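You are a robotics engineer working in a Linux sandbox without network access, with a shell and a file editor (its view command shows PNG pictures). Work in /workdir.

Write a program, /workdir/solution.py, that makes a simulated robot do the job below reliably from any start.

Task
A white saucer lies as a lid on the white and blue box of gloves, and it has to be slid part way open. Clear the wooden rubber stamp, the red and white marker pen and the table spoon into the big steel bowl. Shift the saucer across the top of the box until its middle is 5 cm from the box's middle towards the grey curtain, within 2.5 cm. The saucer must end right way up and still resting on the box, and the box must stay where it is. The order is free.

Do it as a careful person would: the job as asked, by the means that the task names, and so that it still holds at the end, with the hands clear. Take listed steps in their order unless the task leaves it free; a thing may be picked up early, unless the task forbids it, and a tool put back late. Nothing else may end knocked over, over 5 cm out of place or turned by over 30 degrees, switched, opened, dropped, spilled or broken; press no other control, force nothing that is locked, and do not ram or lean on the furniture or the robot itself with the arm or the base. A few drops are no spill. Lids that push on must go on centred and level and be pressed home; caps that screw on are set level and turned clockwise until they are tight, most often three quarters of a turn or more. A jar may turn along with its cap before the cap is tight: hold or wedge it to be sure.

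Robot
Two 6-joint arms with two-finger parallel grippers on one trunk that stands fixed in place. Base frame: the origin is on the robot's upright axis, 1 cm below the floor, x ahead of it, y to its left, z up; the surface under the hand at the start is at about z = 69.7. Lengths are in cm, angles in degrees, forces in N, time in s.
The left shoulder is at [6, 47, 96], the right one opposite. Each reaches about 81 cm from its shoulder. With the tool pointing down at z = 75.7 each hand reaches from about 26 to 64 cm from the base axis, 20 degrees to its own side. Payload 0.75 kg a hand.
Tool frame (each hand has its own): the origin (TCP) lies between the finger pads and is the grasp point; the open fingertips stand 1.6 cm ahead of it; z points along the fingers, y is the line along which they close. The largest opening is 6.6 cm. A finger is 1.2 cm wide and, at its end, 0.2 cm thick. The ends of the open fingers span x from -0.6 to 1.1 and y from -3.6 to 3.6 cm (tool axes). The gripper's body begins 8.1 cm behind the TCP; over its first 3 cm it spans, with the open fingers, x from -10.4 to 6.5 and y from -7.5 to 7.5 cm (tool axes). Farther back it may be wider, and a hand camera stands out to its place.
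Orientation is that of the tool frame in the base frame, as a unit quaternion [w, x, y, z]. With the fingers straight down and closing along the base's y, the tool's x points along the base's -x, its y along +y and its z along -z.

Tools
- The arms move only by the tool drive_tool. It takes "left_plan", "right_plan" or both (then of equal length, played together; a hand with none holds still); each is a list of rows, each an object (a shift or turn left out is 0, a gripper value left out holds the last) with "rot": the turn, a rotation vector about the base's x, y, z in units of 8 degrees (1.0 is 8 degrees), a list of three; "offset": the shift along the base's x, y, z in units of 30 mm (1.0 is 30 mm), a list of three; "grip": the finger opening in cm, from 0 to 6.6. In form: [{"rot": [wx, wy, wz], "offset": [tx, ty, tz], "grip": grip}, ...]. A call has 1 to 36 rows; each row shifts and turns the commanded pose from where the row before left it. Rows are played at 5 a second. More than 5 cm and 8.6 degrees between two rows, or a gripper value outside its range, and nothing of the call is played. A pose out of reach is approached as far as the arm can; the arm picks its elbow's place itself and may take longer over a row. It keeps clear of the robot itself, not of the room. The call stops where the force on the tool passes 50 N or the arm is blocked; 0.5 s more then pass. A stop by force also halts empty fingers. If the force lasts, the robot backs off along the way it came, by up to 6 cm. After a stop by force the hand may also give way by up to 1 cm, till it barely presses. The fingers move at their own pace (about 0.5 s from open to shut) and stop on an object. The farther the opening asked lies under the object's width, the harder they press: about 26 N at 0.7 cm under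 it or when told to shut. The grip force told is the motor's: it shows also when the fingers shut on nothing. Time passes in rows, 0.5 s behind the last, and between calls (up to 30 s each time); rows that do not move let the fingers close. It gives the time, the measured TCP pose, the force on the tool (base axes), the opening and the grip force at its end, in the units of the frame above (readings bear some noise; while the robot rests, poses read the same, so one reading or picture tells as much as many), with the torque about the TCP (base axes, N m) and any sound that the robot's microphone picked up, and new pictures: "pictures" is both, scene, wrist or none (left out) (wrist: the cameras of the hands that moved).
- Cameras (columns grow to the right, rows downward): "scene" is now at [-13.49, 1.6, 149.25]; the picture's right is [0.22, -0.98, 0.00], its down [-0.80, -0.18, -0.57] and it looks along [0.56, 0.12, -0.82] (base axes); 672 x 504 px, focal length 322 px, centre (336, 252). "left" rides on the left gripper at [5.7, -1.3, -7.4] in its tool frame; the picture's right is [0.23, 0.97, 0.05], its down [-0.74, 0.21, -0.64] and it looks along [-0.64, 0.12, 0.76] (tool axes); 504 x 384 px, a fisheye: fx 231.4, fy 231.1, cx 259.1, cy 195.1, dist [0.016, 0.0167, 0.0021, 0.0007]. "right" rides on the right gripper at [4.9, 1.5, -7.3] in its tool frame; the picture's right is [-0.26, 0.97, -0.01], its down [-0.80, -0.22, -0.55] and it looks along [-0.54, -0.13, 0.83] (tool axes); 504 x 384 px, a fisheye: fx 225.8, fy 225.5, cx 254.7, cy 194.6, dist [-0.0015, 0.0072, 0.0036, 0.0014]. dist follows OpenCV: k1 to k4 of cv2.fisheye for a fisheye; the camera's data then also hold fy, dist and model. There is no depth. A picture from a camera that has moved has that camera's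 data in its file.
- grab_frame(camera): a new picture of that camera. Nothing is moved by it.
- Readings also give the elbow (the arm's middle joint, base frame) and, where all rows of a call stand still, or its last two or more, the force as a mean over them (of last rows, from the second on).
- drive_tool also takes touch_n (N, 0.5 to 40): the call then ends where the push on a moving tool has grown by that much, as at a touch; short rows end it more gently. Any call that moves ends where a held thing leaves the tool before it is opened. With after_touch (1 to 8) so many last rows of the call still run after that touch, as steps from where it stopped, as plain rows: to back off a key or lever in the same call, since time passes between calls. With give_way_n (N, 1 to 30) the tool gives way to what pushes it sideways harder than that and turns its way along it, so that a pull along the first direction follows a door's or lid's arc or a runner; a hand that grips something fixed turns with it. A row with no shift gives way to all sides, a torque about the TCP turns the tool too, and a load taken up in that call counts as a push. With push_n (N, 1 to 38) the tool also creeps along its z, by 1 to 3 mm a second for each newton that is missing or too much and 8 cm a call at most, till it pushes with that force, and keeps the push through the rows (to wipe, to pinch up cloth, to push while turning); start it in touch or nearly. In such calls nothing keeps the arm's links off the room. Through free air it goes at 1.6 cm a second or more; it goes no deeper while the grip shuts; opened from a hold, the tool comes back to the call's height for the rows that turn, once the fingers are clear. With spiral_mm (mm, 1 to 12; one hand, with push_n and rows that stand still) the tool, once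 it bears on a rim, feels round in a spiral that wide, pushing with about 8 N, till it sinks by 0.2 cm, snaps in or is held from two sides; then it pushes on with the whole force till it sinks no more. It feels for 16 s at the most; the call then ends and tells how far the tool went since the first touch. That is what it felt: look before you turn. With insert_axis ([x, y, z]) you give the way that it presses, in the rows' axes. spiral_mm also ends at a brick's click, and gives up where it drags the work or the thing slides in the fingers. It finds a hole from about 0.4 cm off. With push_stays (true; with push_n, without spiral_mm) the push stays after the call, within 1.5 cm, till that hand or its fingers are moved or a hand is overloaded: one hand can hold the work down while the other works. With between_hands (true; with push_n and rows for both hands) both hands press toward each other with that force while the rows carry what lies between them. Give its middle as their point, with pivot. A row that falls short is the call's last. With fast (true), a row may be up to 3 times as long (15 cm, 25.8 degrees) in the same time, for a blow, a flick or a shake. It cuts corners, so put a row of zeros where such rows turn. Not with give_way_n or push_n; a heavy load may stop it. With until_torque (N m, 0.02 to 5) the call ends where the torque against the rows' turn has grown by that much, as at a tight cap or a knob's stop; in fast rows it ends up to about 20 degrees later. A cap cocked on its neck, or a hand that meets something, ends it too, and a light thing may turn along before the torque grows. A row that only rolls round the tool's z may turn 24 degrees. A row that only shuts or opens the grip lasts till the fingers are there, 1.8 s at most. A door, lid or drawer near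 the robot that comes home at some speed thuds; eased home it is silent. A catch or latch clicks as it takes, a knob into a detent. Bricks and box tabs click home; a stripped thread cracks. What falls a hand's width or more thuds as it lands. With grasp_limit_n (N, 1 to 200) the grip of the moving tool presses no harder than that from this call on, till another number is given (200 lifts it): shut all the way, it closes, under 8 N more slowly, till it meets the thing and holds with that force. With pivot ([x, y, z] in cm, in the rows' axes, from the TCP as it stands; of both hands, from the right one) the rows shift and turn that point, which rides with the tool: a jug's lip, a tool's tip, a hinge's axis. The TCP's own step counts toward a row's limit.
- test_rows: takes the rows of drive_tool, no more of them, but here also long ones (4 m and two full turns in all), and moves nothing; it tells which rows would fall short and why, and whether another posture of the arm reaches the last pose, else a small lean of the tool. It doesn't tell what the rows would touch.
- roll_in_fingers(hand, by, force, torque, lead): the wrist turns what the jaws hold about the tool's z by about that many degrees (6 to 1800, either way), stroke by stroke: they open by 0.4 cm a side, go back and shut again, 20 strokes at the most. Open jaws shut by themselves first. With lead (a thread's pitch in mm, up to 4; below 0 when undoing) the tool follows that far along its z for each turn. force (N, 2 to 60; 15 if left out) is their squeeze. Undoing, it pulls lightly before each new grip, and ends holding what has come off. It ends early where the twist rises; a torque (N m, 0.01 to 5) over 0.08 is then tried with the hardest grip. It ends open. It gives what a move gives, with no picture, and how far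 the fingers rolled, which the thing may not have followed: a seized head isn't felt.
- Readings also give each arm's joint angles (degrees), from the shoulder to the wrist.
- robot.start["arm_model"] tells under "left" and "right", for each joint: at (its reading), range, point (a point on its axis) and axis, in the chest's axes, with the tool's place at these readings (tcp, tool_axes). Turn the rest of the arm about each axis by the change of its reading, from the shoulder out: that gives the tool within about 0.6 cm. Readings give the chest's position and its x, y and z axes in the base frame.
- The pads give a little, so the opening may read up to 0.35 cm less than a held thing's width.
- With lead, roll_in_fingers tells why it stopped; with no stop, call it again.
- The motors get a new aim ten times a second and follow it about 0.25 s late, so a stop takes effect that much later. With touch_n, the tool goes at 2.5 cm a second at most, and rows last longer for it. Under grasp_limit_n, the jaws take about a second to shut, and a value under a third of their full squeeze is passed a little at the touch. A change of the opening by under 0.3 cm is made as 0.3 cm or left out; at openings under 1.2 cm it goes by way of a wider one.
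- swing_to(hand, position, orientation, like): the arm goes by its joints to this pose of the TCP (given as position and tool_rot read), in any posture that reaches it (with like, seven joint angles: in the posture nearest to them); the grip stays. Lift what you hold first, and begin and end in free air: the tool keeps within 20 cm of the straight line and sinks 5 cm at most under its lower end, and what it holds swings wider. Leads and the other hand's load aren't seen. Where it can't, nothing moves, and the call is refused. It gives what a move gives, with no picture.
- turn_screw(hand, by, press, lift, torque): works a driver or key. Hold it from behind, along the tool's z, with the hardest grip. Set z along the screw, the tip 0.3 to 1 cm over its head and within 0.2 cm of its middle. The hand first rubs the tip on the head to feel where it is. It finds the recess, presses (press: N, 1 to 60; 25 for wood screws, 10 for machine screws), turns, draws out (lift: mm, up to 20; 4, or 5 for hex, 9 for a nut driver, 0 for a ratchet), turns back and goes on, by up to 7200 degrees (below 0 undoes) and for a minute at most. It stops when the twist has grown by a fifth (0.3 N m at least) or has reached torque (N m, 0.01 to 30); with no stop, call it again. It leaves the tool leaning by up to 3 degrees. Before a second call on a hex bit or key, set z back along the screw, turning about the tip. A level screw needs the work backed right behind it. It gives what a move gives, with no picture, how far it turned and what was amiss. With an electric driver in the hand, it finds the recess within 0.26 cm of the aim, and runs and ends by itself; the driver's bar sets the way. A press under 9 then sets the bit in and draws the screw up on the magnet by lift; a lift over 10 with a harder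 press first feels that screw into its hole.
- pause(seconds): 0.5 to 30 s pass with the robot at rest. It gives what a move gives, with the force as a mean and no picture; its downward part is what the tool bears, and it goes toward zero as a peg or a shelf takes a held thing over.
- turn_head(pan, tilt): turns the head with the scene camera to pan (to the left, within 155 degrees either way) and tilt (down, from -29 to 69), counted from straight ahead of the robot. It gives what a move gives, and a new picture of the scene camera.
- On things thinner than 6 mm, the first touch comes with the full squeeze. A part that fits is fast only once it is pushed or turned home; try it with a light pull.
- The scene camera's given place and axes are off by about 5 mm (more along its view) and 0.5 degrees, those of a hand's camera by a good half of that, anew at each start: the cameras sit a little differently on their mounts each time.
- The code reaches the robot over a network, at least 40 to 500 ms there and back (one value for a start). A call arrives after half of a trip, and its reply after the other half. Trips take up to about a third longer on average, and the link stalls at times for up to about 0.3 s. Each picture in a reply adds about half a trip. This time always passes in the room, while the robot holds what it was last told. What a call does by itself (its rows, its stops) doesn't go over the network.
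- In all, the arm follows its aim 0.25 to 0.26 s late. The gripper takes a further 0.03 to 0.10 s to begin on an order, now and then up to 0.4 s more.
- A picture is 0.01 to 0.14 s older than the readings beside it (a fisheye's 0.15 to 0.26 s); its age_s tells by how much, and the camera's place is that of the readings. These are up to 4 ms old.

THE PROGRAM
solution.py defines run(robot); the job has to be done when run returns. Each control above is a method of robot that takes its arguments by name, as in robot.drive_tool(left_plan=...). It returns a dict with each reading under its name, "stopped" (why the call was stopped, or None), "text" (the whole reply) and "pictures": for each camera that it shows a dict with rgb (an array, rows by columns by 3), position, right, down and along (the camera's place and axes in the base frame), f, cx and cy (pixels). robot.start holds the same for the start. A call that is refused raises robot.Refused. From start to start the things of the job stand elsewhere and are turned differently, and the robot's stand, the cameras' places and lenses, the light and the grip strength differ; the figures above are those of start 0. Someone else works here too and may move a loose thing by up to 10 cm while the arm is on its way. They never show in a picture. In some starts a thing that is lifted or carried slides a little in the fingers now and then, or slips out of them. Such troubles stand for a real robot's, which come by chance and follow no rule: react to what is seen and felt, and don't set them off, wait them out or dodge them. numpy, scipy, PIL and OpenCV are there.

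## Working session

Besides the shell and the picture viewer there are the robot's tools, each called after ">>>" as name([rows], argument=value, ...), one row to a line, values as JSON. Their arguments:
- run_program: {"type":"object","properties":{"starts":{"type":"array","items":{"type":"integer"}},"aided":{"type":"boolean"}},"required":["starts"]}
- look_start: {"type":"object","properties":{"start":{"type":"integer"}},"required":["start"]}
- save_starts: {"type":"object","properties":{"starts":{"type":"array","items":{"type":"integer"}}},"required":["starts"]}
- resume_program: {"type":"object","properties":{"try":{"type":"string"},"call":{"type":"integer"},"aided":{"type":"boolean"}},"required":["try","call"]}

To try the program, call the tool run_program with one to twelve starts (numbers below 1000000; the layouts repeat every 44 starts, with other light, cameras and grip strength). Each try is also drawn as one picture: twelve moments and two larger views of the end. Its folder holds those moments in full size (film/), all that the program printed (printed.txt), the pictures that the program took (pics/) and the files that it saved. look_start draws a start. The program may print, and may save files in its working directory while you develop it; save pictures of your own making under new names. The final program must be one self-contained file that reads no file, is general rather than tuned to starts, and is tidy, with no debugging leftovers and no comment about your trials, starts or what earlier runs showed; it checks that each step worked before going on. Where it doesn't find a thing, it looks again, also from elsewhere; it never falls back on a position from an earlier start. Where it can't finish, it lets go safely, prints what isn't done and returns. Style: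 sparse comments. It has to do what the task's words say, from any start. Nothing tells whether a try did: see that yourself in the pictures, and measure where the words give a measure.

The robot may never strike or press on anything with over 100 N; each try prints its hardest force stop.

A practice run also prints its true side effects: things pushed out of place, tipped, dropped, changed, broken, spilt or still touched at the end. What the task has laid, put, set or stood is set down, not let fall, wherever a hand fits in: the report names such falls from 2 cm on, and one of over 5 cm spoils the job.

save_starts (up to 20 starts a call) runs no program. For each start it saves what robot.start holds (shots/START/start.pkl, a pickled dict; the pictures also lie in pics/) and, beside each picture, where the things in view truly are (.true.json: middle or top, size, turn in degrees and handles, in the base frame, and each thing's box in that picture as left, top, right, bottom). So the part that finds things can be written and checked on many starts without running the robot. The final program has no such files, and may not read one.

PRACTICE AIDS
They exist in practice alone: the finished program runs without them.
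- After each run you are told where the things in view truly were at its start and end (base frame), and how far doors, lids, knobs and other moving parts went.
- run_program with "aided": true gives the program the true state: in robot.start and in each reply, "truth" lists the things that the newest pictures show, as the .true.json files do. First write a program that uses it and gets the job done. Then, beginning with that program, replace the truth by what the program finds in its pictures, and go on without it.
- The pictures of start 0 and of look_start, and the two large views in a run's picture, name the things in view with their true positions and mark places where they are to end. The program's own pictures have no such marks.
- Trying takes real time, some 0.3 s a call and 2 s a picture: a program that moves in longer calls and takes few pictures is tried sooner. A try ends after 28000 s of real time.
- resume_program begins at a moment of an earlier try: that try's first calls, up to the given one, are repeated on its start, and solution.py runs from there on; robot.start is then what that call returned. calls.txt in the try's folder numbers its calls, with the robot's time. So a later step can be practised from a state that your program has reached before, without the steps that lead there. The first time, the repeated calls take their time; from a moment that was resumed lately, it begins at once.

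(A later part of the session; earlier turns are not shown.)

>>> run_program(starts=[66,65,25,29], aided=true)

```text
start 66: the program ran to its end; ended at 404 s after 175 calls; force stops 0; side effects: none; picture: runs/027_start66/film.png
truly, at the start (base frame, cm): rubber stamp middle [51.0, -78.9, 88.7], turned -51.0 degrees; marker pen middle [57.4, -85.2, 84.8], turned 39.0 degrees; spoon middle [46.8, -70.5, 84.7], turned 45.0 degrees; saucer middle [51.8, -78.3, 84.8], turned -51.0 degrees; box of nitrile gloves middle [51.8, -78.3, 80.4], turned -51.0 degrees
truly, at the end (base frame, cm): rubber stamp middle [75.5, -60.2, 81.5], turned -25.0 degrees; spoon middle [75.3, -64.7, 82.0], turned 115.0 degrees; saucer middle [54.8, -82.2, 84.8], turned -53.0 degrees; box of nitrile gloves middle [51.8, -78.3, 80.4], turned -51.0 degrees; mixed cracker bag middle [37.0, -100.1, 94.4], turned -128.0 degrees; mixed cracker bag middle [43.7, -97.1, 96.8], turned -160.0 degrees; mixed cracker bag middle [38.9, -106.6, 97.8], turned 103.0 degrees; mixed cracker bag middle [41.6, -104.4, 96.9], turned -145.0 degrees; mixed cracker bag middle [41.9, -100.1, 91.7], turned -129.0 degrees; mixed cracker bag middle [42.7, -97.0, 90.8], turned -174.0 degrees; mixed cracker bag middle [36.7, -102.0, 87.5], turned -134.0 degrees; mixed cracker bag middle [46.5, -100.7, 97.3], turned 137.0 degrees; mixed cracker bag middle [39.8, -99.0, 82.1], turned -148.0 degrees
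truly, parts that move: sealer timer dial turns from -120 (shut) to 120 (open) degrees: -85.7 at the start, -85.7 to -85.7 on the way, -85.7 at the end; sealer arm turns from -22 (shut) to 0 (open) degrees: -22 at the start, -22 to -22 on the way, -22 at the end

start 65: the program ran to its end; ended at 447 s after 214 calls; force stops 0; side effects: none; picture: runs/027_start65/film.png
truly, at the start (base frame, cm): rubber stamp middle [40.8, -11.5, 77.0], turned -45.0 degrees; mixing bowl top [64.5, 9.5, 67.1], turned -163.0 degrees; marker pen middle [46.8, -16.6, 73.6], turned 45.0 degrees; spoon middle [35.4, -5.3, 73.5], turned -137.0 degrees; saucer middle [41.3, -11.0, 73.6], turned -45.0 degrees; box of nitrile gloves middle [41.3, -11.0, 69.8], turned -45.0 degrees; mixed cracker bag middle [42.0, -34.7, 84.1], turned -155.0 degrees; mixed cracker bag middle [44.8, -37.5, 84.6], turned 144.0 degrees; mixed cracker bag middle [40.7, -41.1, 84.0], turned -137.0 degrees; mixed cracker bag middle [47.4, -44.1, 86.8], turned -41.0 degrees; mixed cracker bag middle [38.7, -43.3, 85.0], turned 109.0 degrees; mixed cracker bag middle [49.4, -36.4, 82.1], turned 147.0 degrees; mixed cracker bag middle [36.5, -37.8, 82.0], turned -122.0 degrees; mixed cracker bag middle [49.0, -41.3, 82.4], turned -28.0 degrees; mixed cracker bag middle [40.7, -37.3, 79.6], turned -124.0 degrees; mixed cracker bag middle [41.1, -34.6, 78.8], turned -168.0 degrees
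truly, at the end (base frame, cm): rubber stamp middle [63.7, 8.6, 70.7], turned -11.0 degrees; mixing bowl top [63.7, 11.5, 67.1], turned -161.0 degrees; marker pen middle [62.8, 11.1, 68.9], turned -8.0 degrees; spoon middle [62.0, 16.9, 73.3], turned -94.0 degrees; saucer middle [44.8, -14.7, 73.6], turned -45.0 degrees; box of nitrile gloves middle [41.3, -11.0, 69.8], turned -45.0 degrees; mixed cracker bag middle [38.7, -43.3, 85.0], turned 109.0 degrees; mixed cracker bag middle [40.7, -41.1, 84.0], turned -137.0 degrees; mixed cracker bag middle [38.9, -49.7, 83.3], turned 14.0 degrees; mixed cracker bag middle [47.4, -44.1, 86.8], turned -41.0 degrees; mixed cracker bag middle [42.6, -45.7, 83.9], turned -42.0 degrees; mixed cracker bag middle [36.5, -37.8, 82.0], turned -122.0 degrees; mixed cracker bag middle [35.4, -44.7, 80.8], turned -85.0 degrees; mixed cracker bag middle [42.0, -34.7, 84.1], turned -155.0 degrees; mixed cracker bag middle [41.6, -41.3, 82.2], turned 107.0 degrees; mixed cracker bag middle [45.2, -47.9, 85.0], turned 105.0 degrees
truly, parts that move: sealer timer dial turns from -120 (shut) to 120 (open) degrees: -85.7 at the start, -85.7 to -85.7 on the way, -85.7 at the end; sealer arm turns from -22 (shut) to 0 (open) degrees: -22 at the start, -22 to -22 on the way, -22 at the end

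start 25: the program ran to its end; ended at 354 s after 170 calls; force stops 0; side effects: none; picture: runs/027_start25/film.png
truly, at the start (base frame, cm): rubber stamp middle [38.9, -6.1, 81.4], turned 4.0 degrees; mixing bowl top [51.1, 18.5, 70.9], turned -13.0 degrees; marker pen middle [47.1, -4.7, 77.8], turned 94.0 degrees; spoon middle [30.6, -5.9, 77.7], turned -82.0 degrees; saucer middle [38.8, -5.3, 77.8], turned 4.0 degrees; box of nitrile gloves middle [38.8, -5.3, 73.7], turned 4.0 degrees; mixed cracker bag middle [59.6, -23.6, 88.8], turned -105.0 degrees; steel mixing bowl middle [51.1, 18.5, 76.6], turned -13.0 degrees; mixed cracker bag middle [58.9, -24.3, 83.3], turned -119.0 degrees; mixed cracker bag middle [63.7, -23.4, 89.3], turned -168.0 degrees; mixed cracker bag middle [58.3, -30.2, 86.6], turned -72.0 degrees; mixed cracker bag middle [60.8, -26.5, 84.1], turned -74.0 degrees; mixed cracker bag middle [66.0, -18.9, 86.8], turned -162.0 degrees; mixed cracker bag middle [64.0, -29.0, 89.0], turned -90.0 degrees; mixed cracker bag middle [63.9, -19.8, 80.9], turned -138.0 degrees; mixed cracker bag middle [64.2, -32.2, 89.7], turned 157.0 degrees
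truly, at the end (base frame, cm): rubber stamp middle [53.6, 18.8, 74.7], turned 50.0 degrees; mixing bowl top [51.3, 18.7, 70.9], turned -14.0 degrees; marker pen middle [50.1, 18.8, 73.0], turned -103.0 degrees; spoon middle [50.2, 18.8, 75.2], turned 53.0 degrees; saucer middle [44.1, -5.6, 77.8], turned 4.0 degrees; box of nitrile gloves middle [39.1, -5.6, 73.7], turned 4.0 degrees; mixed cracker bag middle [58.3, -30.2, 86.6], turned -72.0 degrees
truly, parts that move: sealer arm turns from -22 (shut) to 0 (open) degrees: -22 at the start, -22 to -22 on the way, -22 at the end; sealer timer dial turns from -120 (shut) to 120 (open) degrees: -85.7 at the start, -85.7 to -85.7 on the way, -85.7 at the end

start 29: the program ran to its end; ended at 575 s after 252 calls; force stops 0; side effects: none; picture: runs/027_start29/film.png
truly, at the start (base frame, cm): rubber stamp middle [46.5, -18.3, 88.1], turned 0.0 degrees; mixing bowl top [52.4, 6.0, 76.6], turned -10.0 degrees; marker pen middle [55.6, -17.4, 84.2], turned 90.0 degrees; spoon middle [37.4, -17.4, 84.1], turned -90.0 degrees; saucer middle [46.5, -17.4, 84.2], turned 0.0 degrees; box of nitrile gloves middle [46.5, -17.4, 79.7], turned 0.0 degrees; mixed cracker bag middle [57.4, -42.2, 96.3], turned -109.0 degrees; mixed cracker bag middle [55.4, -49.3, 93.9], turned -76.0 degrees; mixed cracker bag middle [61.9, -42.2, 96.9], turned -172.0 degrees; mixed cracker bag middle [56.6, -42.9, 90.2], turned -123.0 degrees; mixed cracker bag middle [61.9, -48.4, 96.5], turned -95.0 degrees; mixed cracker bag middle [58.5, -45.4, 91.2], turned -79.0 degrees; mixed cracker bag middle [61.9, -51.9, 97.3], turned 152.0 degrees; mixed cracker bag middle [62.5, -47.9, 94.2], turned 152.0 degrees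; mixed cracker bag middle [64.7, -37.5, 93.9], turned -166.0 degrees; mixed cracker bag middle [56.7, -50.7, 87.0], turned -83.0 degrees
truly, at the end (base frame, cm): rubber stamp middle [51.1, 4.8, 80.8], turned 54.0 degrees; mixing bowl top [52.0, 6.2, 76.6], turned -10.0 degrees; marker pen middle [51.9, 8.8, 79.4], turned 12.0 degrees; spoon middle [49.8, 7.8, 81.4], turned -28.0 degrees; saucer middle [50.6, -17.7, 84.2], turned -3.0 degrees; box of nitrile gloves middle [45.8, -17.5, 79.7], turned 0.0 degrees; mixed cracker bag middle [57.4, -42.2, 96.3], turned -109.0 degrees; mixed cracker bag middle [55.4, -49.3, 93.9], turned -76.0 degrees; mixed cracker bag middle [56.6, -42.9, 90.2], turned -123.0 degrees; mixed cracker bag middle [58.5, -45.4, 91.2], turned -79.0 degrees; mixed cracker bag middle [61.9, -48.4, 96.5], turned -95.0 degrees; mixed cracker bag middle [61.9, -42.2, 96.9], turned -172.0 degrees; mixed cracker bag middle [61.9, -51.9, 97.3], turned 152.0 degrees; mixed cracker bag middle [56.7, -50.7, 87.0], turned -83.0 degrees; mixed cracker bag middle [61.0, -47.1, 89.0], turned 177.0 degrees; mixed cracker bag middle [60.3, -55.8, 92.5], turned -40.0 degrees
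truly, parts that move: sealer timer dial turns from -120 (shut) to 120 (open) degrees: -85.7 at the start, -85.7 to -85.7 on the way, -85.7 at the end; sealer arm turns from -22 (shut) to 0 (open) degrees: -22 at the start, -22 to -22 on the way, -22 at the end
```

```bash
cd /workdir/dev; python3 ev.py '027_*'; ls ../runs | tail; ls ../runs/027_start66; cat ../runs/027_start66/printed.txt | tail -30; wc -l p1_vision.py p2_hand.py p3_job.py; cat final.sh build.sh
```

```text
== 027_start25 TRUE 1.02 70.5 | 21 plan stamp l  | 55 plan marker l | 86 *marker [0.7,-0.5,-1.6] t39 | 91 plan spoon l  | 106 *box [0.3,-0.3,0.0] t0 | 140 way [4.92 0.3 ] | 170 way [-0.14 0.37] | 170 way [-0.14 0.37] | 170 way [-0.14 0.37] | 170 PRINT Done.
== 027_start29 TRUE 1.12 76.2 | 24 plan stamp r  | 53 plan stamp l  | 85 plan marker r | 102 *spoon [-0.6,0.2,0.0] t4 | 102 *box [-0.5,0.1,0.0] t0 | 120 plan marker l | 149 *marker [1.8,0.2,-2.3] t57 | 154 plan spoon r  | 176 STOP stopped in row 5 (right hand): the held thing left the tool; the commanded pose is now the meas | 176 PRINT spoon: it is not in the fingers | 180 plan spoon l  | 193 *box [-0.1,-0.3,0.0] t0 | 216 *stamp [-0.6,-0.4,0.0] t0 | 221 *stamp [-0.7,0.1,0.0] t0 | 221 *spoon [-0.6,-0.9,-2.6] t33 | 226 way [4.76 0.24] | 252 way [-0.11 0.24] | 252 way [-0.11 0.24] | 252 way [-0.11 0.24] | 252 PRINT Done.
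== 027_start65 TRUE 0.97 66.7 | 25 plan stamp l  | 47 *bowl [-0.4,0.8,0.0] t0 | 50 *stamp [0.8,-7.1,-2.7] t0 | 55 plan marker l | 55 PRINT marker: no hand has room to take it | 55 plan spoon l  | 99 *spoon [1.1,0.8,-1.5] t48 | 104 PRINT saucer: loose things on the box are in its way | 104 plan marker r | 148 plan marker l | 179 *stamp [-0.8,0.2,0.0] t0 | 179 *marker [1.9,-2.8,-4.9] t134 | 179 *spoon [-0.7,0.3,-0.1] t47 | 179 *bowl [-0.4,1.2,0.0] t0 | 184 way [3.56 -3.65] | 214 way [-0.04 0.21] | 214 way [-0.04 0.21] | 214 PRINT Done.
== 027_start66 TRUE 1.11 76.9 | 22 plan stamp r  | 47 *bowl [-1.0,0.3,0.6] t9 | 48 *bowl [-0.7,0.2,0.3] t14 | 49 *stamp [3.6,-0.4,-1.9] t1 | 49 *bowl [1.2,-0.2,-0.8] t1 | 57 plan marker r | 90 *stamp [1.4,2.0,0.2] t3 | 90 *marker [5.7,3.5,-6.1] t107 | 98 plan spoon r  | 135 *bowl [-0.4,-0.6,0.0] t1 | 142 *stamp [1.0,-0.3,-0.2] t0 | 142 *marker [-0.4,-1.1,-0.1] t113 | 142 *spoon [4.8,1.7,-5.2] t21 | 148 way [3.17 -3.88] | 175 way [-0.1 0.26] | 175 way [-0.1 0.26] | 175 way [-0.1 0.26] | 175 PRINT Done.
023_start27
023_start28
023_start29
025_start22
026_start26
026_start66
027_start25
027_start29
027_start65
027_start66
calls.txt
film
film.png
log.pkl
notes.txt
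pics
printed.txt
solution.py
  297 p1_vision.py
  279 p2_hand.py
  881 p3_job.py
 1457 total
cd /workdir/dev; cat p1_vision.py p2_hand.py p3_job.py | grep -v '^ *note(' > ../solution.py; python3 -m py_compile ../solution.py; grep -c note ../solution.py
cd /workdir/dev; cat p1_vision.py p2_hand.py p3_job.py logger.py > ../solution.py; python3 -m py_compile ../solution.py
```

```bash
cd /workdir/dev; cat p1_vision.py
```

```text
"""Clear the stamp, marker and spoon into the steel bowl, then slide the saucer part way open."""
from dataclasses import dataclass, replace

import cv2
import numpy as np
from scipy.spatial.transform import Rotation

# Nominal sizes in cm; their common scale and the table's height are measured at run time.
FLOOR, TABLE_H = 1.0, 67.6
BOX = np.array([20.5, 11.6, 6.3])
SAUCER_R, SAUCER_H = 6.2, 1.65
BOWL_R = np.array([5.2, 7.0, 9.0, 10.7, 12.45])
BOWL_H = np.array([0.4, 1.7, 4.0, 7.0, 11.8])
TUB_FOOT_R, TUB_R, TUB_H = 9.5, 12.3, 23.0
KNOB_R, KNOB_H = 1.45, 5.95

EDGE_BINS = 12
UNSEEN = np.float32(0.4)
CLOTH, SOLID, RED, WOOD, WHITE, METAL = range(EDGE_BINS, EDGE_BINS + 6)


def heading(deg):
    return np.array([np.cos(np.radians(deg)), np.sin(np.radians(deg))])


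def bearing(v):
    return np.degrees(np.arctan2(v[1], v[0]))


def turned(xy, deg):
    c, s = heading(deg)
    return np.asarray(xy, float) @ np.array([[c, s], [-s, c]])


def wrap(deg, period=360):
    return (deg + period / 2) % period - period / 2


def norm(v):
    return np.linalg.norm(v, axis=-1)


def ramp(v, low, high):
    return np.clip((v - low) / (high - low), 0, 1)


def span(reach, step):
    n = int(round(reach / step))
    return np.arange(-n, n + 1) * step


# ---------------------------------------------------------------- how the things look
# A model is a table of rows (x, y, z, weight, cue); the cue is a colour class or,
# below EDGE_BINS, the direction of an edge's normal.

def patch(xy, z, cue, weight):
    xy = np.asarray(xy, float)
    one = np.ones(len(xy))
    return np.c_[xy, z * one, weight / len(xy) * one, cue * one]


def outline(xy, z, weight):
    along = np.gradient(np.asarray(xy, float), axis=0)
    return patch(xy, z, (bearing(along.T) + 90) % 180 / 180 * EDGE_BINS % EDGE_BINS, weight)


def oval(rx, n, x=0.0, ry=None, arc=(0, 360)):
    a = arc[0] + (np.arange(n) + 0.5) / n * (arc[1] - arc[0])
    return heading(a).T * [rx, ry or rx] + [x, 0]


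def line(a, b, n):
    return np.linspace(a, b, n)


def mirrored(xy):
    return np.r_[xy, xy * [1, -1]]


def frame(a, b, n):
    return np.r_[mirrored(line((-a, b), (a, b), n)), line((a, -b), (a, b), n), line((-a, -b), (-a, b), n)]


def sides(xy, z, weight):
    return np.r_[outline(xy, z, weight / 2), outline(xy * [1, -1], z, weight / 2)]


def box_model():
    """As seen from the robot, with the near end face in view."""
    a, b, h = BOX / [2, 2, 1]
    side, near, far = line((-a, b), (a, b), 14), line((-a, 1 - b), (-a, b - 1), 8), line((a, -b), (a, b), 8)
    return np.r_[sides(side, h, 0.25), outline(near, h, 0.15), outline(near, 0, 0.1), outline(far, h, 0.1),
                 patch(frame(a - 0.6, b - 0.6, 7), h, SOLID, 0.1), patch(near + [0.8, 0], h, WHITE, 0.05),
                 patch(near, 1.2, SOLID, 0.08), patch(near - [0.8, 0], 0, CLOTH, 0.07),
                 patch(np.r_[mirrored(side + [0, 1]), far + [1, 0]], h, CLOTH, 0.1)]


def marker_model():
    z = 0.85
    cap, body = line((2.3, 0.4), (6, 0.4), 5), line((-5.1, 0.35), (1.3, 0.35), 6)
    return np.r_[patch(mirrored(cap), z, RED, 0.3), patch([(-6.05, -0.25), (-6.05, 0.25)], z, RED, 0.15),
                 patch(mirrored(body), z, WHITE, 0.15), patch(mirrored(cap + [0, 0.85]), z, RED, -0.2),
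                 sides(cap + [0, 0.45], z, 0.14), sides(body + [0, 0.45], z, 0.1),
                 sides(line((-6.2, 0.7), (-5.8, 0.7), 2), z, 0.06),
                 np.concatenate([outline([(x, -0.3), (x, 0.3)], z, 0.025) for x in (-6.45, -5.6, 1.8, 6.45)])]


def spoon_model():
    x = np.linspace(-8.3, 2.5, 13)
    half = np.interp(x, [-8.3, -5, 0], [0.55, 0.43, 0.27])
    z = np.interp(x, [-9, -5, -1, 2.5], [0.1, 0.45, 1.1, 1.6])
    return np.r_[sides(np.c_[x, half], z, 0.35), outline(oval(2.87, 16, 6.05, 1.8, (-160, 160)), 1.05, 0.27),
                 outline(oval(0.5, 3, -8.5, arc=(110, 250)), z[0], 0.05),
                 patch(np.c_[x, 0 * x], z, METAL, 0.17), patch(oval(2.0, 10, 6.05, 1.1), 1.05, METAL, 0.18),
                 patch(oval(3.7, 10, 6.05, 2.6, (-130, 130)), 1.05, METAL, -0.15),
                 patch(np.r_[mirrored(np.c_[x, half + 0.8][::2]), [(-9.9, 0)]], 0.7, METAL, -0.15)]


def stamp_model():
    return np.r_[outline(oval(KNOB_R, 16), KNOB_H, 0.25), patch(oval(KNOB_R - 0.4, 8), KNOB_H, WOOD, 0.35),
                 patch(oval(KNOB_R + 0.6, 10), KNOB_H, WOOD, -0.25),
                 sides(line((-2.5, 1.4), (2.5, 1.4), 6), 1.8, 0.15),
                 outline(line((2.85, -1), (2.85, 1), 3), 1.8, 0.05),
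                 outline(line((-2.85, -1), (-2.85, 1), 3), 1.8, 0.05),
                 patch(frame(2.4, 1.0, 3), 1.8, WOOD, 0.35), patch(frame(3.7, 2.2, 4), 1.5, WOOD, -0.25)]


def fallen_stamp_model():
    z, knob = 1.45, 2.25
    block = frame(0.45, 2.4, 4) - [2.6, 0]
    beside = mirrored(np.array([(-0.7, 2.3), (-2.6, 3.7), (-4.7, 1), (-4.7, 2.5), (0, 1.8)]))
    return np.r_[outline(oval(KNOB_R, 10, knob, arc=(-130, 130)), z, 0.2),
                 outline(line((-3.6, -2.5), (-3.6, 2.5), 5), z, 0.1), sides(line((-3.3, 2.9), (-2.1, 2.9), 2), z, 0.08),
                 patch(oval(KNOB_R - 0.4, 8, knob), z, WOOD, 0.25), patch(block, z, WOOD, 0.3),
                 patch(line((-1.5, 0), (0.5, 0), 3), z, WOOD, 0.12),
                 patch(np.r_[oval(KNOB_R + 0.6, 8, knob, arc=(-120, 120)), beside], z, WOOD, -0.5)]


def tub_model():
    wall = [patch(oval(TUB_FOOT_R - 1 + (TUB_R - TUB_FOOT_R) * k, 14), TUB_H * k, SOLID, 0.12)
            for k in (0.05, 0.3, 0.6)]
    return np.r_[outline(oval(TUB_FOOT_R, 20, arc=(70, 250)), 0.3, 0.3), outline(oval(TUB_R, 30), TUB_H, 0.2),
                 np.concatenate(wall), patch(oval(TUB_FOOT_R + 1.2, 12, arc=(90, 220)), 0, CLOTH, 0.14)]


def bowl_model():
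    r, h = BOWL_R[-1], BOWL_H[-1]
    return np.r_[outline(oval(r, 60), h, 0.6), patch(oval(r - 1, 30), h, SOLID, 0.25),
                 patch(oval(r + 1, 30), h, CLOTH, 0.15), outline(oval(BOWL_R[0], 20), BOWL_H[0], 0.1)]


def saucer_model():
    return np.r_[outline(oval(SAUCER_R, 48), SAUCER_H, 0.7), patch(oval(SAUCER_R - 0.7, 24), SAUCER_H, WHITE, 0.3)]


def fingertips_model():
    return np.r_[sides(line((-0.5, 3.3), (0.1, 3.3), 6), 0, 0.5), sides(line((-0.55, 3.45), (-0.25, 4.3), 6), 0, 0.5)]


MODELS = {
    'box': box_model(), 'saucer': saucer_model(), 'tub': tub_model(), 'fingertips': fingertips_model(),
    'marker': marker_model(), 'spoon': spoon_model(), 'stamp': stamp_model(), 'fallen stamp': fallen_stamp_model(),
    'bowl': bowl_model(), 'bowl floor': outline(oval(BOWL_R[0], 40), BOWL_H[0], 1.0),
}


@dataclass
class Sighting:
    model: str
    xy: np.ndarray
    z: float  # of the surface that it rests on
    yaw: float = 0.0
    score: float = 0.0
    match: float = 0.0  # the score's share of what the part in view could reach

    def points(self, local):
        return np.c_[self.xy + turned(local[:, :2], self.yaw), self.z + local[:, 2]]


def greenness(rgb):
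    r, g, b = np.log(rgb + 2).transpose(2, 0, 1)
    return (g - 0.7 * r - 0.3 * b) * ramp(g - b, -0.1, 0.0) * ramp(g - r, 0.0, 0.08)


class View:
    """One picture, in which models are looked for on level planes."""

    def __init__(self, picture, shift=0.0):
        self.lens = picture
        self.position = np.asarray(picture['position'], float) + shift
        self.axes = np.array([picture['right'], picture['down'], picture['along']], float).T
        self.rgb = cv2.GaussianBlur(np.asarray(picture['rgb'], np.float32), (0, 0), 0.6)
        self.shown = np.ones(self.rgb.shape[:2], np.float32)
        darkest, brightest = self.rgb.min(2), self.rgb.max(2)
        pale = self.rgb[(darkest > 0.7 * brightest) & (darkest > 90) & (brightest < 250)]
        if len(pale) > 200:
            self.rgb /= np.median(pale / pale.mean(1, keepdims=True), axis=0)
        green = greenness(self.rgb)[brightest > 20]
        self.cloth_green = np.median(green[green > 0.12]) if (green > 0.12).sum() > 500 else 0.35

    def project(self, points):
        lens = self.lens
        c = (np.asarray(points) - self.position) @ self.axes
        if 'dist' in lens:
            r = norm(c[..., :2]) + 1e-9
            angle = np.arctan2(r, c[..., 2])
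            gain = angle * np.polyval([*lens['dist'][::-1], 1], angle ** 2) / r
        else:
            gain = 1 / np.maximum(c[..., 2], 1e-3)
        pixels = c[..., :2] * gain[..., None] * [lens['f'], lens.get('fy', lens['f'])]
        return (pixels + [lens['cx'], lens['cy']]).astype(np.float32)

    def brightness(self, points):
        """On a logarithmic scale; NaN outside the picture."""
        return np.log(cv2.remap(self.rgb[..., 1], self.project(points), None, cv2.INTER_LINEAR, borderValue=np.nan) + 6)

    def hide(self, points):
        hull = cv2.convexHull(np.round(self.project(points)).astype(np.int32))
        cv2.fillConvexPoly(self.shown, hull, 0)

    def cues(self, low, size, z, cell, slack):
        """Edge and colour maps of a level plane, indexed [cue, x, y]."""
        x, y = np.meshgrid(*(low[i] + cell * np.arange(size[i]) for i in (0, 1)), indexing='ij')
        pixels = self.project(np.stack([x, y, np.full_like(x, z)], -1))
        rgb = cv2.remap(self.rgb, pixels, None, cv2.INTER_LINEAR, borderMode=cv2.BORDER_REPLICATE)
        shown = cv2.remap(self.shown, pixels, None, cv2.INTER_NEAREST)

        r, g, b = np.log(rgb + 6).transpose(2, 0, 1)
        cloth = ramp(greenness(rgb) / self.cloth_green, 0.3, 0.65)
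        red = ramp(r - g - 0.4 * (g - b).clip(0), 0.25, 0.45)
        wood = ramp(r - b, 0.22, 0.4) * ramp(g - b, 0.03, 0.15) * ramp(r - g, -0.02, 0.06) * (1 - red)
        plain = (1 - cloth) * (1 - red) * (1 - wood)
        light = rgb.min(2)
        light = light / max(np.percentile(light, 97), 100)
        slim = cv2.morphologyEx(cloth, cv2.MORPH_CLOSE, np.ones((int(4 / cell) | 1,) * 2))
        metal = plain * np.maximum(ramp(-light, -0.75, -0.5), slim)
        colours = [cloth, 1 - cloth, red, wood, plain * ramp(light, 0.45, 0.7), metal]

        pixel = (self.position[2] - z) / self.lens['f'] / cell
        sigma = max(0.7, 0.5 * pixel)
        smooth = cv2.GaussianBlur(np.sqrt(rgb + 10), (0, 0), sigma) * 100 * max(1.0, pixel)
        dy, dx = (cv2.Sobel(smooth, -1, i, 1 - i, scale=1 / 8) for i in (1, 0))
        best = np.hypot(dx, dy).argmax(2)[..., None]
        dx, dy = (np.take_along_axis(d, best, 2)[..., 0] for d in (dx, dy))
        edge = (cv2.Canny(dy.astype(np.int16), dx.astype(np.int16), 8, 22, L2gradient=True) > 0) & (shown > 0)
        normal = np.degrees(np.arctan2(dy, dx))
        edges = []
        for k in range(EDGE_BINS):
            fits = edge & (np.abs(wrap(normal - k * 180 / EDGE_BINS, 180)) < 18)
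            far = cv2.distanceTransform((~fits).astype(np.uint8), cv2.DIST_L2, 5)
            edges.append(np.exp(-0.5 * (np.minimum(far, 100) * cell / slack) ** 2))
        colours = [cv2.GaussianBlur(c, (0, 0), 0.5 * slack / cell) for c in colours]
        return np.where(shown > 0, edges + colours, UNSEEN).astype(np.float32)

    def scan(self, name, centre, reach, step, trials, allowed=None):
        """The best place of a model near centre for each trial (z, scale, yaw)."""
        model, eye = MODELS[name], self.position
        shifts = [span(r, step) for r in np.broadcast_to(reach, 2)]
        level = np.mean([z + scale * model[:, 2].mean() for z, scale, _ in trials])

        def spots(z, scale, yaw):
            xy = centre + turned(model[:, :2] * scale, yaw)
            zoom = (eye[2] - level) / (eye[2] - z - model[:, 2:3] * scale)
            return [eye[i] + (xy[:, i:i + 1] + shifts[i] - eye[i]) * zoom for i in (0, 1)]

        places = [spots(*trial) for trial in trials]
        cell = min(step, 0.25)
        low = np.min([[p.min() for p in place] for place in places], 0) - 1
        high = np.max([[p.max() for p in place] for place in places], 0) + 1
        slack = max(step, 1.2 * (eye[2] - level) / self.lens['f'], 0.15)
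        cues = self.cues(low, np.ceil((high - low) / cell).astype(int), level, cell, slack)
        grid = centre + np.stack(np.meshgrid(*shifts, indexing='ij'), -1)
        barred = 10.0 * ~allowed(grid) if allowed else 0
        found = []
        for (z, _, yaw), place in zip(trials, places):
            cue = model[:, 4]
            cue = np.where(cue < EDGE_BINS, np.round(cue + yaw / 180 * EDGE_BINS) % EDGE_BINS, cue)
            rows, cols = (np.round((place[i] - low[i]) / cell).astype(int) for i in (0, 1))
            values = cues[cue.astype(int)[:, None, None], rows[:, :, None], cols[:, None, :]]
            score = np.tensordot(model[:, 3].astype(np.float32), values, 1) - barred
            i, j = np.unravel_index(score.argmax(), score.shape)
            weights = model[:, 3] * (values[:, i, j] != UNSEEN)
            match = weights @ values[:, i, j] / max(weights.clip(0).sum(), 0.5 * model[:, 3].clip(0).sum())
            found.append(Sighting(name, grid[i, j], z, yaw, score[i, j], match if score[i, j] > -5 else 0))
        return found

    def find(self, guess, scale, reach, turn=0, allowed=None, stretch=0):
        """Look for a model within reach (cm) and turn (degrees) of a guess: coarsely, then finely."""
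        stages = (reach, 0.4, span(turn, 5), [0]), (0.8, 0.07, span(min(turn, 5), 1), span(stretch, 0.025))
        for reach, step, turns, growths in stages:
            trials = [(guess.z, scale * (1 + g), guess.yaw + t) for t in turns for g in growths]
            guess = best_of(self.scan(guess.model, guess.xy, reach, step, trials, allowed))
        return guess


def best_of(sightings):
    return max(sightings, key=lambda s: s.score)
```

```bash
cd /workdir/dev; cat p2_hand.py
```

```text
# ---------------------------------------------------------------- the hands
# A pose is (x, y, z, yaw, lean_x, lean_y): the point between the fingertips, the heading
# of a rod that the fingers would hold, and the way (in degrees) that the wrist leans.

TIP = np.array([0.3, 0.0, 1.6])
WRIST = np.array([0.0, 0.0, -20.0])
UPPER_ARM, FOREARM = 30.58, 30.0
REACH, LIFT_END, SWING_END = 59.1, 70.2, 70.0
# Each joint trails its command by PLAY degrees either way, around a middle that lies SAG lower.
PLAY = np.array([0.12, 1.2, 0.45, 0.15, 0.3, 0.15])
SAG = np.array([0, 1.4, 0.35, 0, 0, 0])
LIFT = np.array([0, 1, 0, 0, 0, 0])
OPEN, EDGE_ON, SHUT = 6.6, 0.1, 0.05
DOWN = np.diag([-1.0, 1.0, -1.0])
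UP = np.array([0, 0, 1.0, 0, 0, 0])
RESTS = np.array([[27, 42, 111, 0, 0, 0], [12, 82, 111, 80, 0, 0.0]])  # of the left hand: ahead and aside


class Trouble(Exception):
    """A step did not work out."""


class NoWay(Trouble):
    """A step cannot work as things stand."""


def tool_axes(poses):
    poses = np.asarray(poses, float)
    zero = 0 * poses[..., 3]
    lean = Rotation.from_rotvec(np.stack([-poses[..., 5], poses[..., 4], zero], -1), degrees=True)
    yaw = Rotation.from_rotvec(np.stack([zero, zero, poses[..., 3]], -1), degrees=True)
    return (lean * yaw).as_matrix() @ DOWN


def placed(poses, points):
    """Points of the tool frame in the base frame."""
    return poses[..., None, :3] + (np.atleast_2d(points) - TIP) @ np.swapaxes(tool_axes(poses), -1, -2)


def backed(poses, distance):
    return np.concatenate([poses[..., :3] - distance * tool_axes(poses)[..., 2], poses[..., 3:]], -1)


def finger(opening, side):
    """Points on the edges of one wedge-shaped finger, in the tool frame."""
    points = [(x, y, 1.6 - up) for up in (0, 0.8, 1.6, 2.6, 4.0, 5.8)
              for x in (0.9 + 0.28 * up, 0.3, -0.3 - 0.26 * up) for y in (0.08 * up, 0.2 + 0.39 * up)]
    points += [(x, y, z) for x, z in ((3.2, -4.6), (3.2, -6), (-2.2, -6.5)) for y in (0.5, 2.5)]
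    return (points + np.multiply.outer(opening, [[0, 0.5, 0]])) * [1, side, 1]


def skin(centres, radii):
    return (centres[:, None] + np.multiply.outer(radii, np.r_[np.eye(3), -np.eye(3)])).reshape(-1, 3)


def euler(order, angles):
    return Rotation.from_euler(order, angles, degrees=True)


class Hand:
    def __init__(self, job, side):
        self.job, self.side = job, side
        start = job.reply
        self.shoulder = np.array(start['chest position']) + start['arm_model'][side]['point'][1]
        self.outward = np.sign(self.shoulder[1])
        self.rest = None
        self.lead = np.zeros(6)
        self.held_width = None
        self.load = None  # the held thing as balls (x, y, z, radius) in the tool frame
        self.load_up = None  # the vertical in the tool frame as it was taken
        self.mount_errors = []

    def reading(self, name):
        return self.job.reply[f'{self.side}_{name}']

    @property
    def opening(self):
        return self.reading('opening')

    @property
    def push(self):
        return self.reading('contact_force')[2]

    @property
    def axes(self):
        return Rotation.from_quat(np.roll(self.reading('tool_rot'), -1)).as_matrix()

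    @property
    def tip(self):
        return self.reading('position') + self.axes @ TIP

    @property
    def pose(self):
        up = -self.axes[:, 2]
        lean = np.degrees(np.arccos(min(up[2], 1))) * up[:2] / (norm(up[:2]) + 1e-9)
        level = DOWN @ tool_axes(np.r_[0, 0, 0, 0, lean]).T @ self.axes
        return self.unwound(np.r_[self.tip, bearing(-level[:, 0]), lean])

    @property
    def at_rest(self):
        return norm(self.pose - self.rest) < 8

    def roll(self, poses):
        return wrap(poses[..., 3] - bearing((poses[..., :2] - self.shoulder[:2]).T))

    def unwound(self, poses):
        """The same poses with the yaw in the range that the wrist can turn through."""
        poses = np.array(poses, float)
        poses[..., 3] = bearing((poses[..., :2] - self.shoulder[:2]).T) + self.roll(poses)
        return poses

    def arm(self, poses):
        """The wrist's distance from the shoulder, and the arm's swing, lift and bend."""
        out = placed(poses, WRIST)[..., 0, :] - self.shoulder
        bend = np.arccos(np.clip((norm(out) ** 2 - UPPER_ARM ** 2 - FOREARM ** 2) / (2 * UPPER_ARM * FOREARM), -1, 1))
        lift = np.arccos(out[..., 2] / norm(out)) - np.arctan2(np.sin(bend), UPPER_ARM / FOREARM + np.cos(bend))
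        return norm(out), bearing(out.T), np.degrees(lift), np.degrees(bend)

    def overreach(self, poses):
        """By about how many cm the wrist is too far out for the arm, and too far across for the trunk."""
        stretch, swing, lift, _ = self.arm(poses)
        return np.maximum(stretch - REACH, (lift - LIFT_END) / 3), -self.outward * swing - SWING_END

    def shortfall(self, poses):
        """By how many cm the poses lie lower than the shoulder lets the hand go."""
        out = placed(poses, WRIST)[..., 0, :] - self.shoulder
        up, forward = UPPER_ARM * heading(LIFT_END - 0.3)
        return (up - np.sqrt((FOREARM ** 2 - (norm(out[..., :2]) - forward) ** 2).clip(0)) - out[..., 2]).clip(0)

    def within_reach(self, poses, margin=0):
        """The same poses, leaning as far as the arm's limits demand."""
        poses = np.array(poses, float)
        home = self.shoulder[:2] - poses[..., :2]
        home /= norm(home)[..., None]
        for _ in range(12):
            out, across = np.clip(np.add(self.overreach(poses), margin), 0, 2)[..., None]
            poses[..., 4:] += 2 * (home * out + [1, 0] * across)
        return poses

    def joints(self, poses):
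        _, swing, lift, bend = self.arm(poses)
        wrist = euler('ZY', np.stack([swing, lift + bend], -1)).inv() * Rotation.from_matrix(tool_axes(poses))
        return np.concatenate([np.stack([swing, lift, bend], -1), wrist.as_euler('ZYZ', degrees=True)], -1)

    def links(self, joints):
        """The elbow, the wrist and the tool's turn for rows of joint angles."""
        forearm = euler('ZY', np.c_[joints[:, 0], joints[:, 1] + joints[:, 2]])
        elbow = self.shoulder + euler('ZY', joints[:, :2]).apply([0, 0, UPPER_ARM])
        return elbow, elbow + forearm.apply([0, 0, FOREARM]), forearm * euler('ZYZ', joints[:, 3:])

    def path(self, goals, pace):
        poses = [self.pose]
        for goal in self.unwound(goals):
            change = goal - poses[-1]
            steps = max(1, norm(change[:3]) / pace, (abs(change[3]) + norm(change[4:])) / 6)
            poses += list(np.linspace(poses[-1], goal, int(np.ceil(steps)) + 1)[1:])
        return np.r_[poses[:1], self.within_reach(poses[1:])]

    def rows(self, aims):
        while True:
            _, wrist, turn = self.links(aims - SAG)
            shifts = np.diff(wrist - turn.apply(WRIST), axis=0)
            turns = (turn[1:] * turn[:-1].inv()).as_rotvec(degrees=True)
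            wide = np.flatnonzero((norm(shifts) > 4.5) | (norm(turns) > 8))
            if not len(wide):
                return [{'offset': (s / 3).tolist(), 'rot': (t / 8).tolist()} for s, t in zip(shifts, turns)]
            aims = np.insert(aims, wide + 1, (aims[wide] + aims[wide + 1]) / 2, 0)

    def aims(self, goals, pace):
        """Joint commands for a path, which take up each joint's play as it reverses."""
        joints = self.joints(self.path(goals, pace))
        aims = [joints[0] + self.lead]
        for here, there in zip(joints, joints[1:]):
            last, self.lead = self.lead, np.clip(self.lead + 8 / pace * (there - here), -PLAY, PLAY)
            if np.abs(self.lead - last).max() > 1.5:
                aims.append(here + self.lead)
            aims.append(there + self.lead)
        return np.array(aims)

    def drive(self, rows):
        for first in range(0, len(rows), 36):
            self.job.reply = self.job.robot.drive_tool(**{f'{self.side}_plan': rows[first:first + 36]})
            stopped = self.job.reply['stopped']
            if stopped:
                self.lead = np.zeros(6)
            self.check_hold(stopped)
            if stopped:
                raise Trouble('the arm was stopped')

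    def follow(self, *goals, pace=2.5):
        aims = self.aims(goals, pace)
        self.drive(self.rows(aims))
        note('moved', self.pose - self.unwound(goals[-1]))
        if norm(self.tip - goals[-1][:3]) > 4 or (self.tip[2] - goals[-1][2] > 0.8 and self.push > 18):
            self.lead = np.zeros(6)
            self.drive(self.rows(np.r_[aims[-1:], self.joints(self.pose[None])]))
            raise Trouble('something is in the way')

    def make_way(self, pan):
        """Go to rest out of the head camera's line of sight."""
        ahead, aside = RESTS * [1, self.outward, 1, self.outward, 1, 1]
        self.rest = aside if self.outward * pan > 25 else ahead
        if not self.at_rest:
            self.follow(self.pose + UP * max(0, ahead[2] - self.pose[2]), ahead, self.rest)

    def nudge(self, shift, pace=2.5):
        self.follow(self.pose + np.r_[shift, 0, 0, 0], pace=pace)

    def settle(self, goal, within=0.15):
        for _ in range(4):
            self.follow(goal, pace=1.2)
            if norm((goal[:3] - self.tip) * [1, 1, 0.4]) < within:
                break

    def lower(self, end):
        """Step down towards the end, easing off if something comes to bear the hand; tell whether it did."""
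        aims, pushes, stalls = self.aims([end], 0.35), [max(self.push, 5)], 0
        for step in range(1, len(aims)):
            height = self.tip[2]
            self.drive(self.rows(aims[step - 1:step + 1]))
            stalls = stalls + 1 if height - self.tip[2] < 0.12 else 0
            note('step', height - self.tip[2], self.push)
            if stalls == 3 or stalls * (self.push - np.median(pushes)) > 6:
                break
            pushes.append(self.push)
        if stalls:
            slack = self.lead * LIFT
            self.lead = self.lead - slack
            self.drive(self.rows(np.array([aims[step], aims[step - stalls] - slack])))
            note('eased', self.tip[2] - height, self.push)
        return stalls > 0

    def unweight(self):
        """Take up the shoulder's play until the hand just begins to rise."""
        height, slack = self.tip[2], PLAY * LIFT / 5
        while self.tip[2] < height + 0.04 and (self.lead + PLAY) @ LIFT > 0.1:
            aim = self.joints(self.pose[None])[0] + self.lead
            self.lead = self.lead - slack
            self.drive(self.rows(np.array([aim, aim - slack])))
            note('unweight', self.tip[2] - height, self.push)

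    def grip(self, opening):
        self.drive([{'grip': float(np.clip(opening, 0, OPEN))}, {}])

    def check_hold(self, stopped=None):
        if not self.held_width or self.opening > 0.45 * self.held_width:
            return
        if stopped or self.held_width > 1:
            self.held_width = None
            raise Trouble('it is not in the fingers')
        if self.held_width > EDGE_ON:
            # A flat handle rolls onto its edge, either way, and the fingertips may then meet below it.
            self.held_width = EDGE_ON
            rolled = [euler('X', angle).apply(self.load[:, :3] - TIP / 2) + TIP / 2 for angle in (-90, 90)]
            self.load = np.c_[np.concatenate(rolled), np.tile(self.load[:, 3], 2)]

    def view(self):
        picture = self.job.robot.grab_frame(camera=self.side)['pictures'][self.side]
        if self.opening > OPEN - 0.2 and len(self.mount_errors) < 5:
            self.check_mount(picture)
        error = np.median(self.mount_errors, axis=0) if self.mount_errors else np.zeros(3)
        view = View(picture, -self.axes @ error)
        for side in (-1, 1):
            view.hide(self.reading('position') + finger(self.opening - 0.2, side) @ self.axes.T)
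        if self.held_width:
            view.hide(self.reading('position') + skin(self.load[:, :3], self.load[:, 3] + 0.3) @ self.axes.T)
        view.shown = cv2.erode(view.shown, np.ones((7, 7)))
        return view

    def check_mount(self, picture):
        """Measure how far the fingertips appear from where the camera's data put them."""
        into = DOWN @ self.axes.T
        local = dict(picture, position=into @ (picture['position'] - self.tip),
                     **{axis: into @ picture[axis] for axis in ('right', 'down', 'along')})
        tips = best_of(View(local).scan('fingertips', np.zeros(2), 0.7, 0.03, [(z, 1, 0) for z in span(0.8, 0.08)]))
        if tips.score > 0.7:
            self.mount_errors.append(DOWN @ np.r_[tips.xy, tips.z])
```

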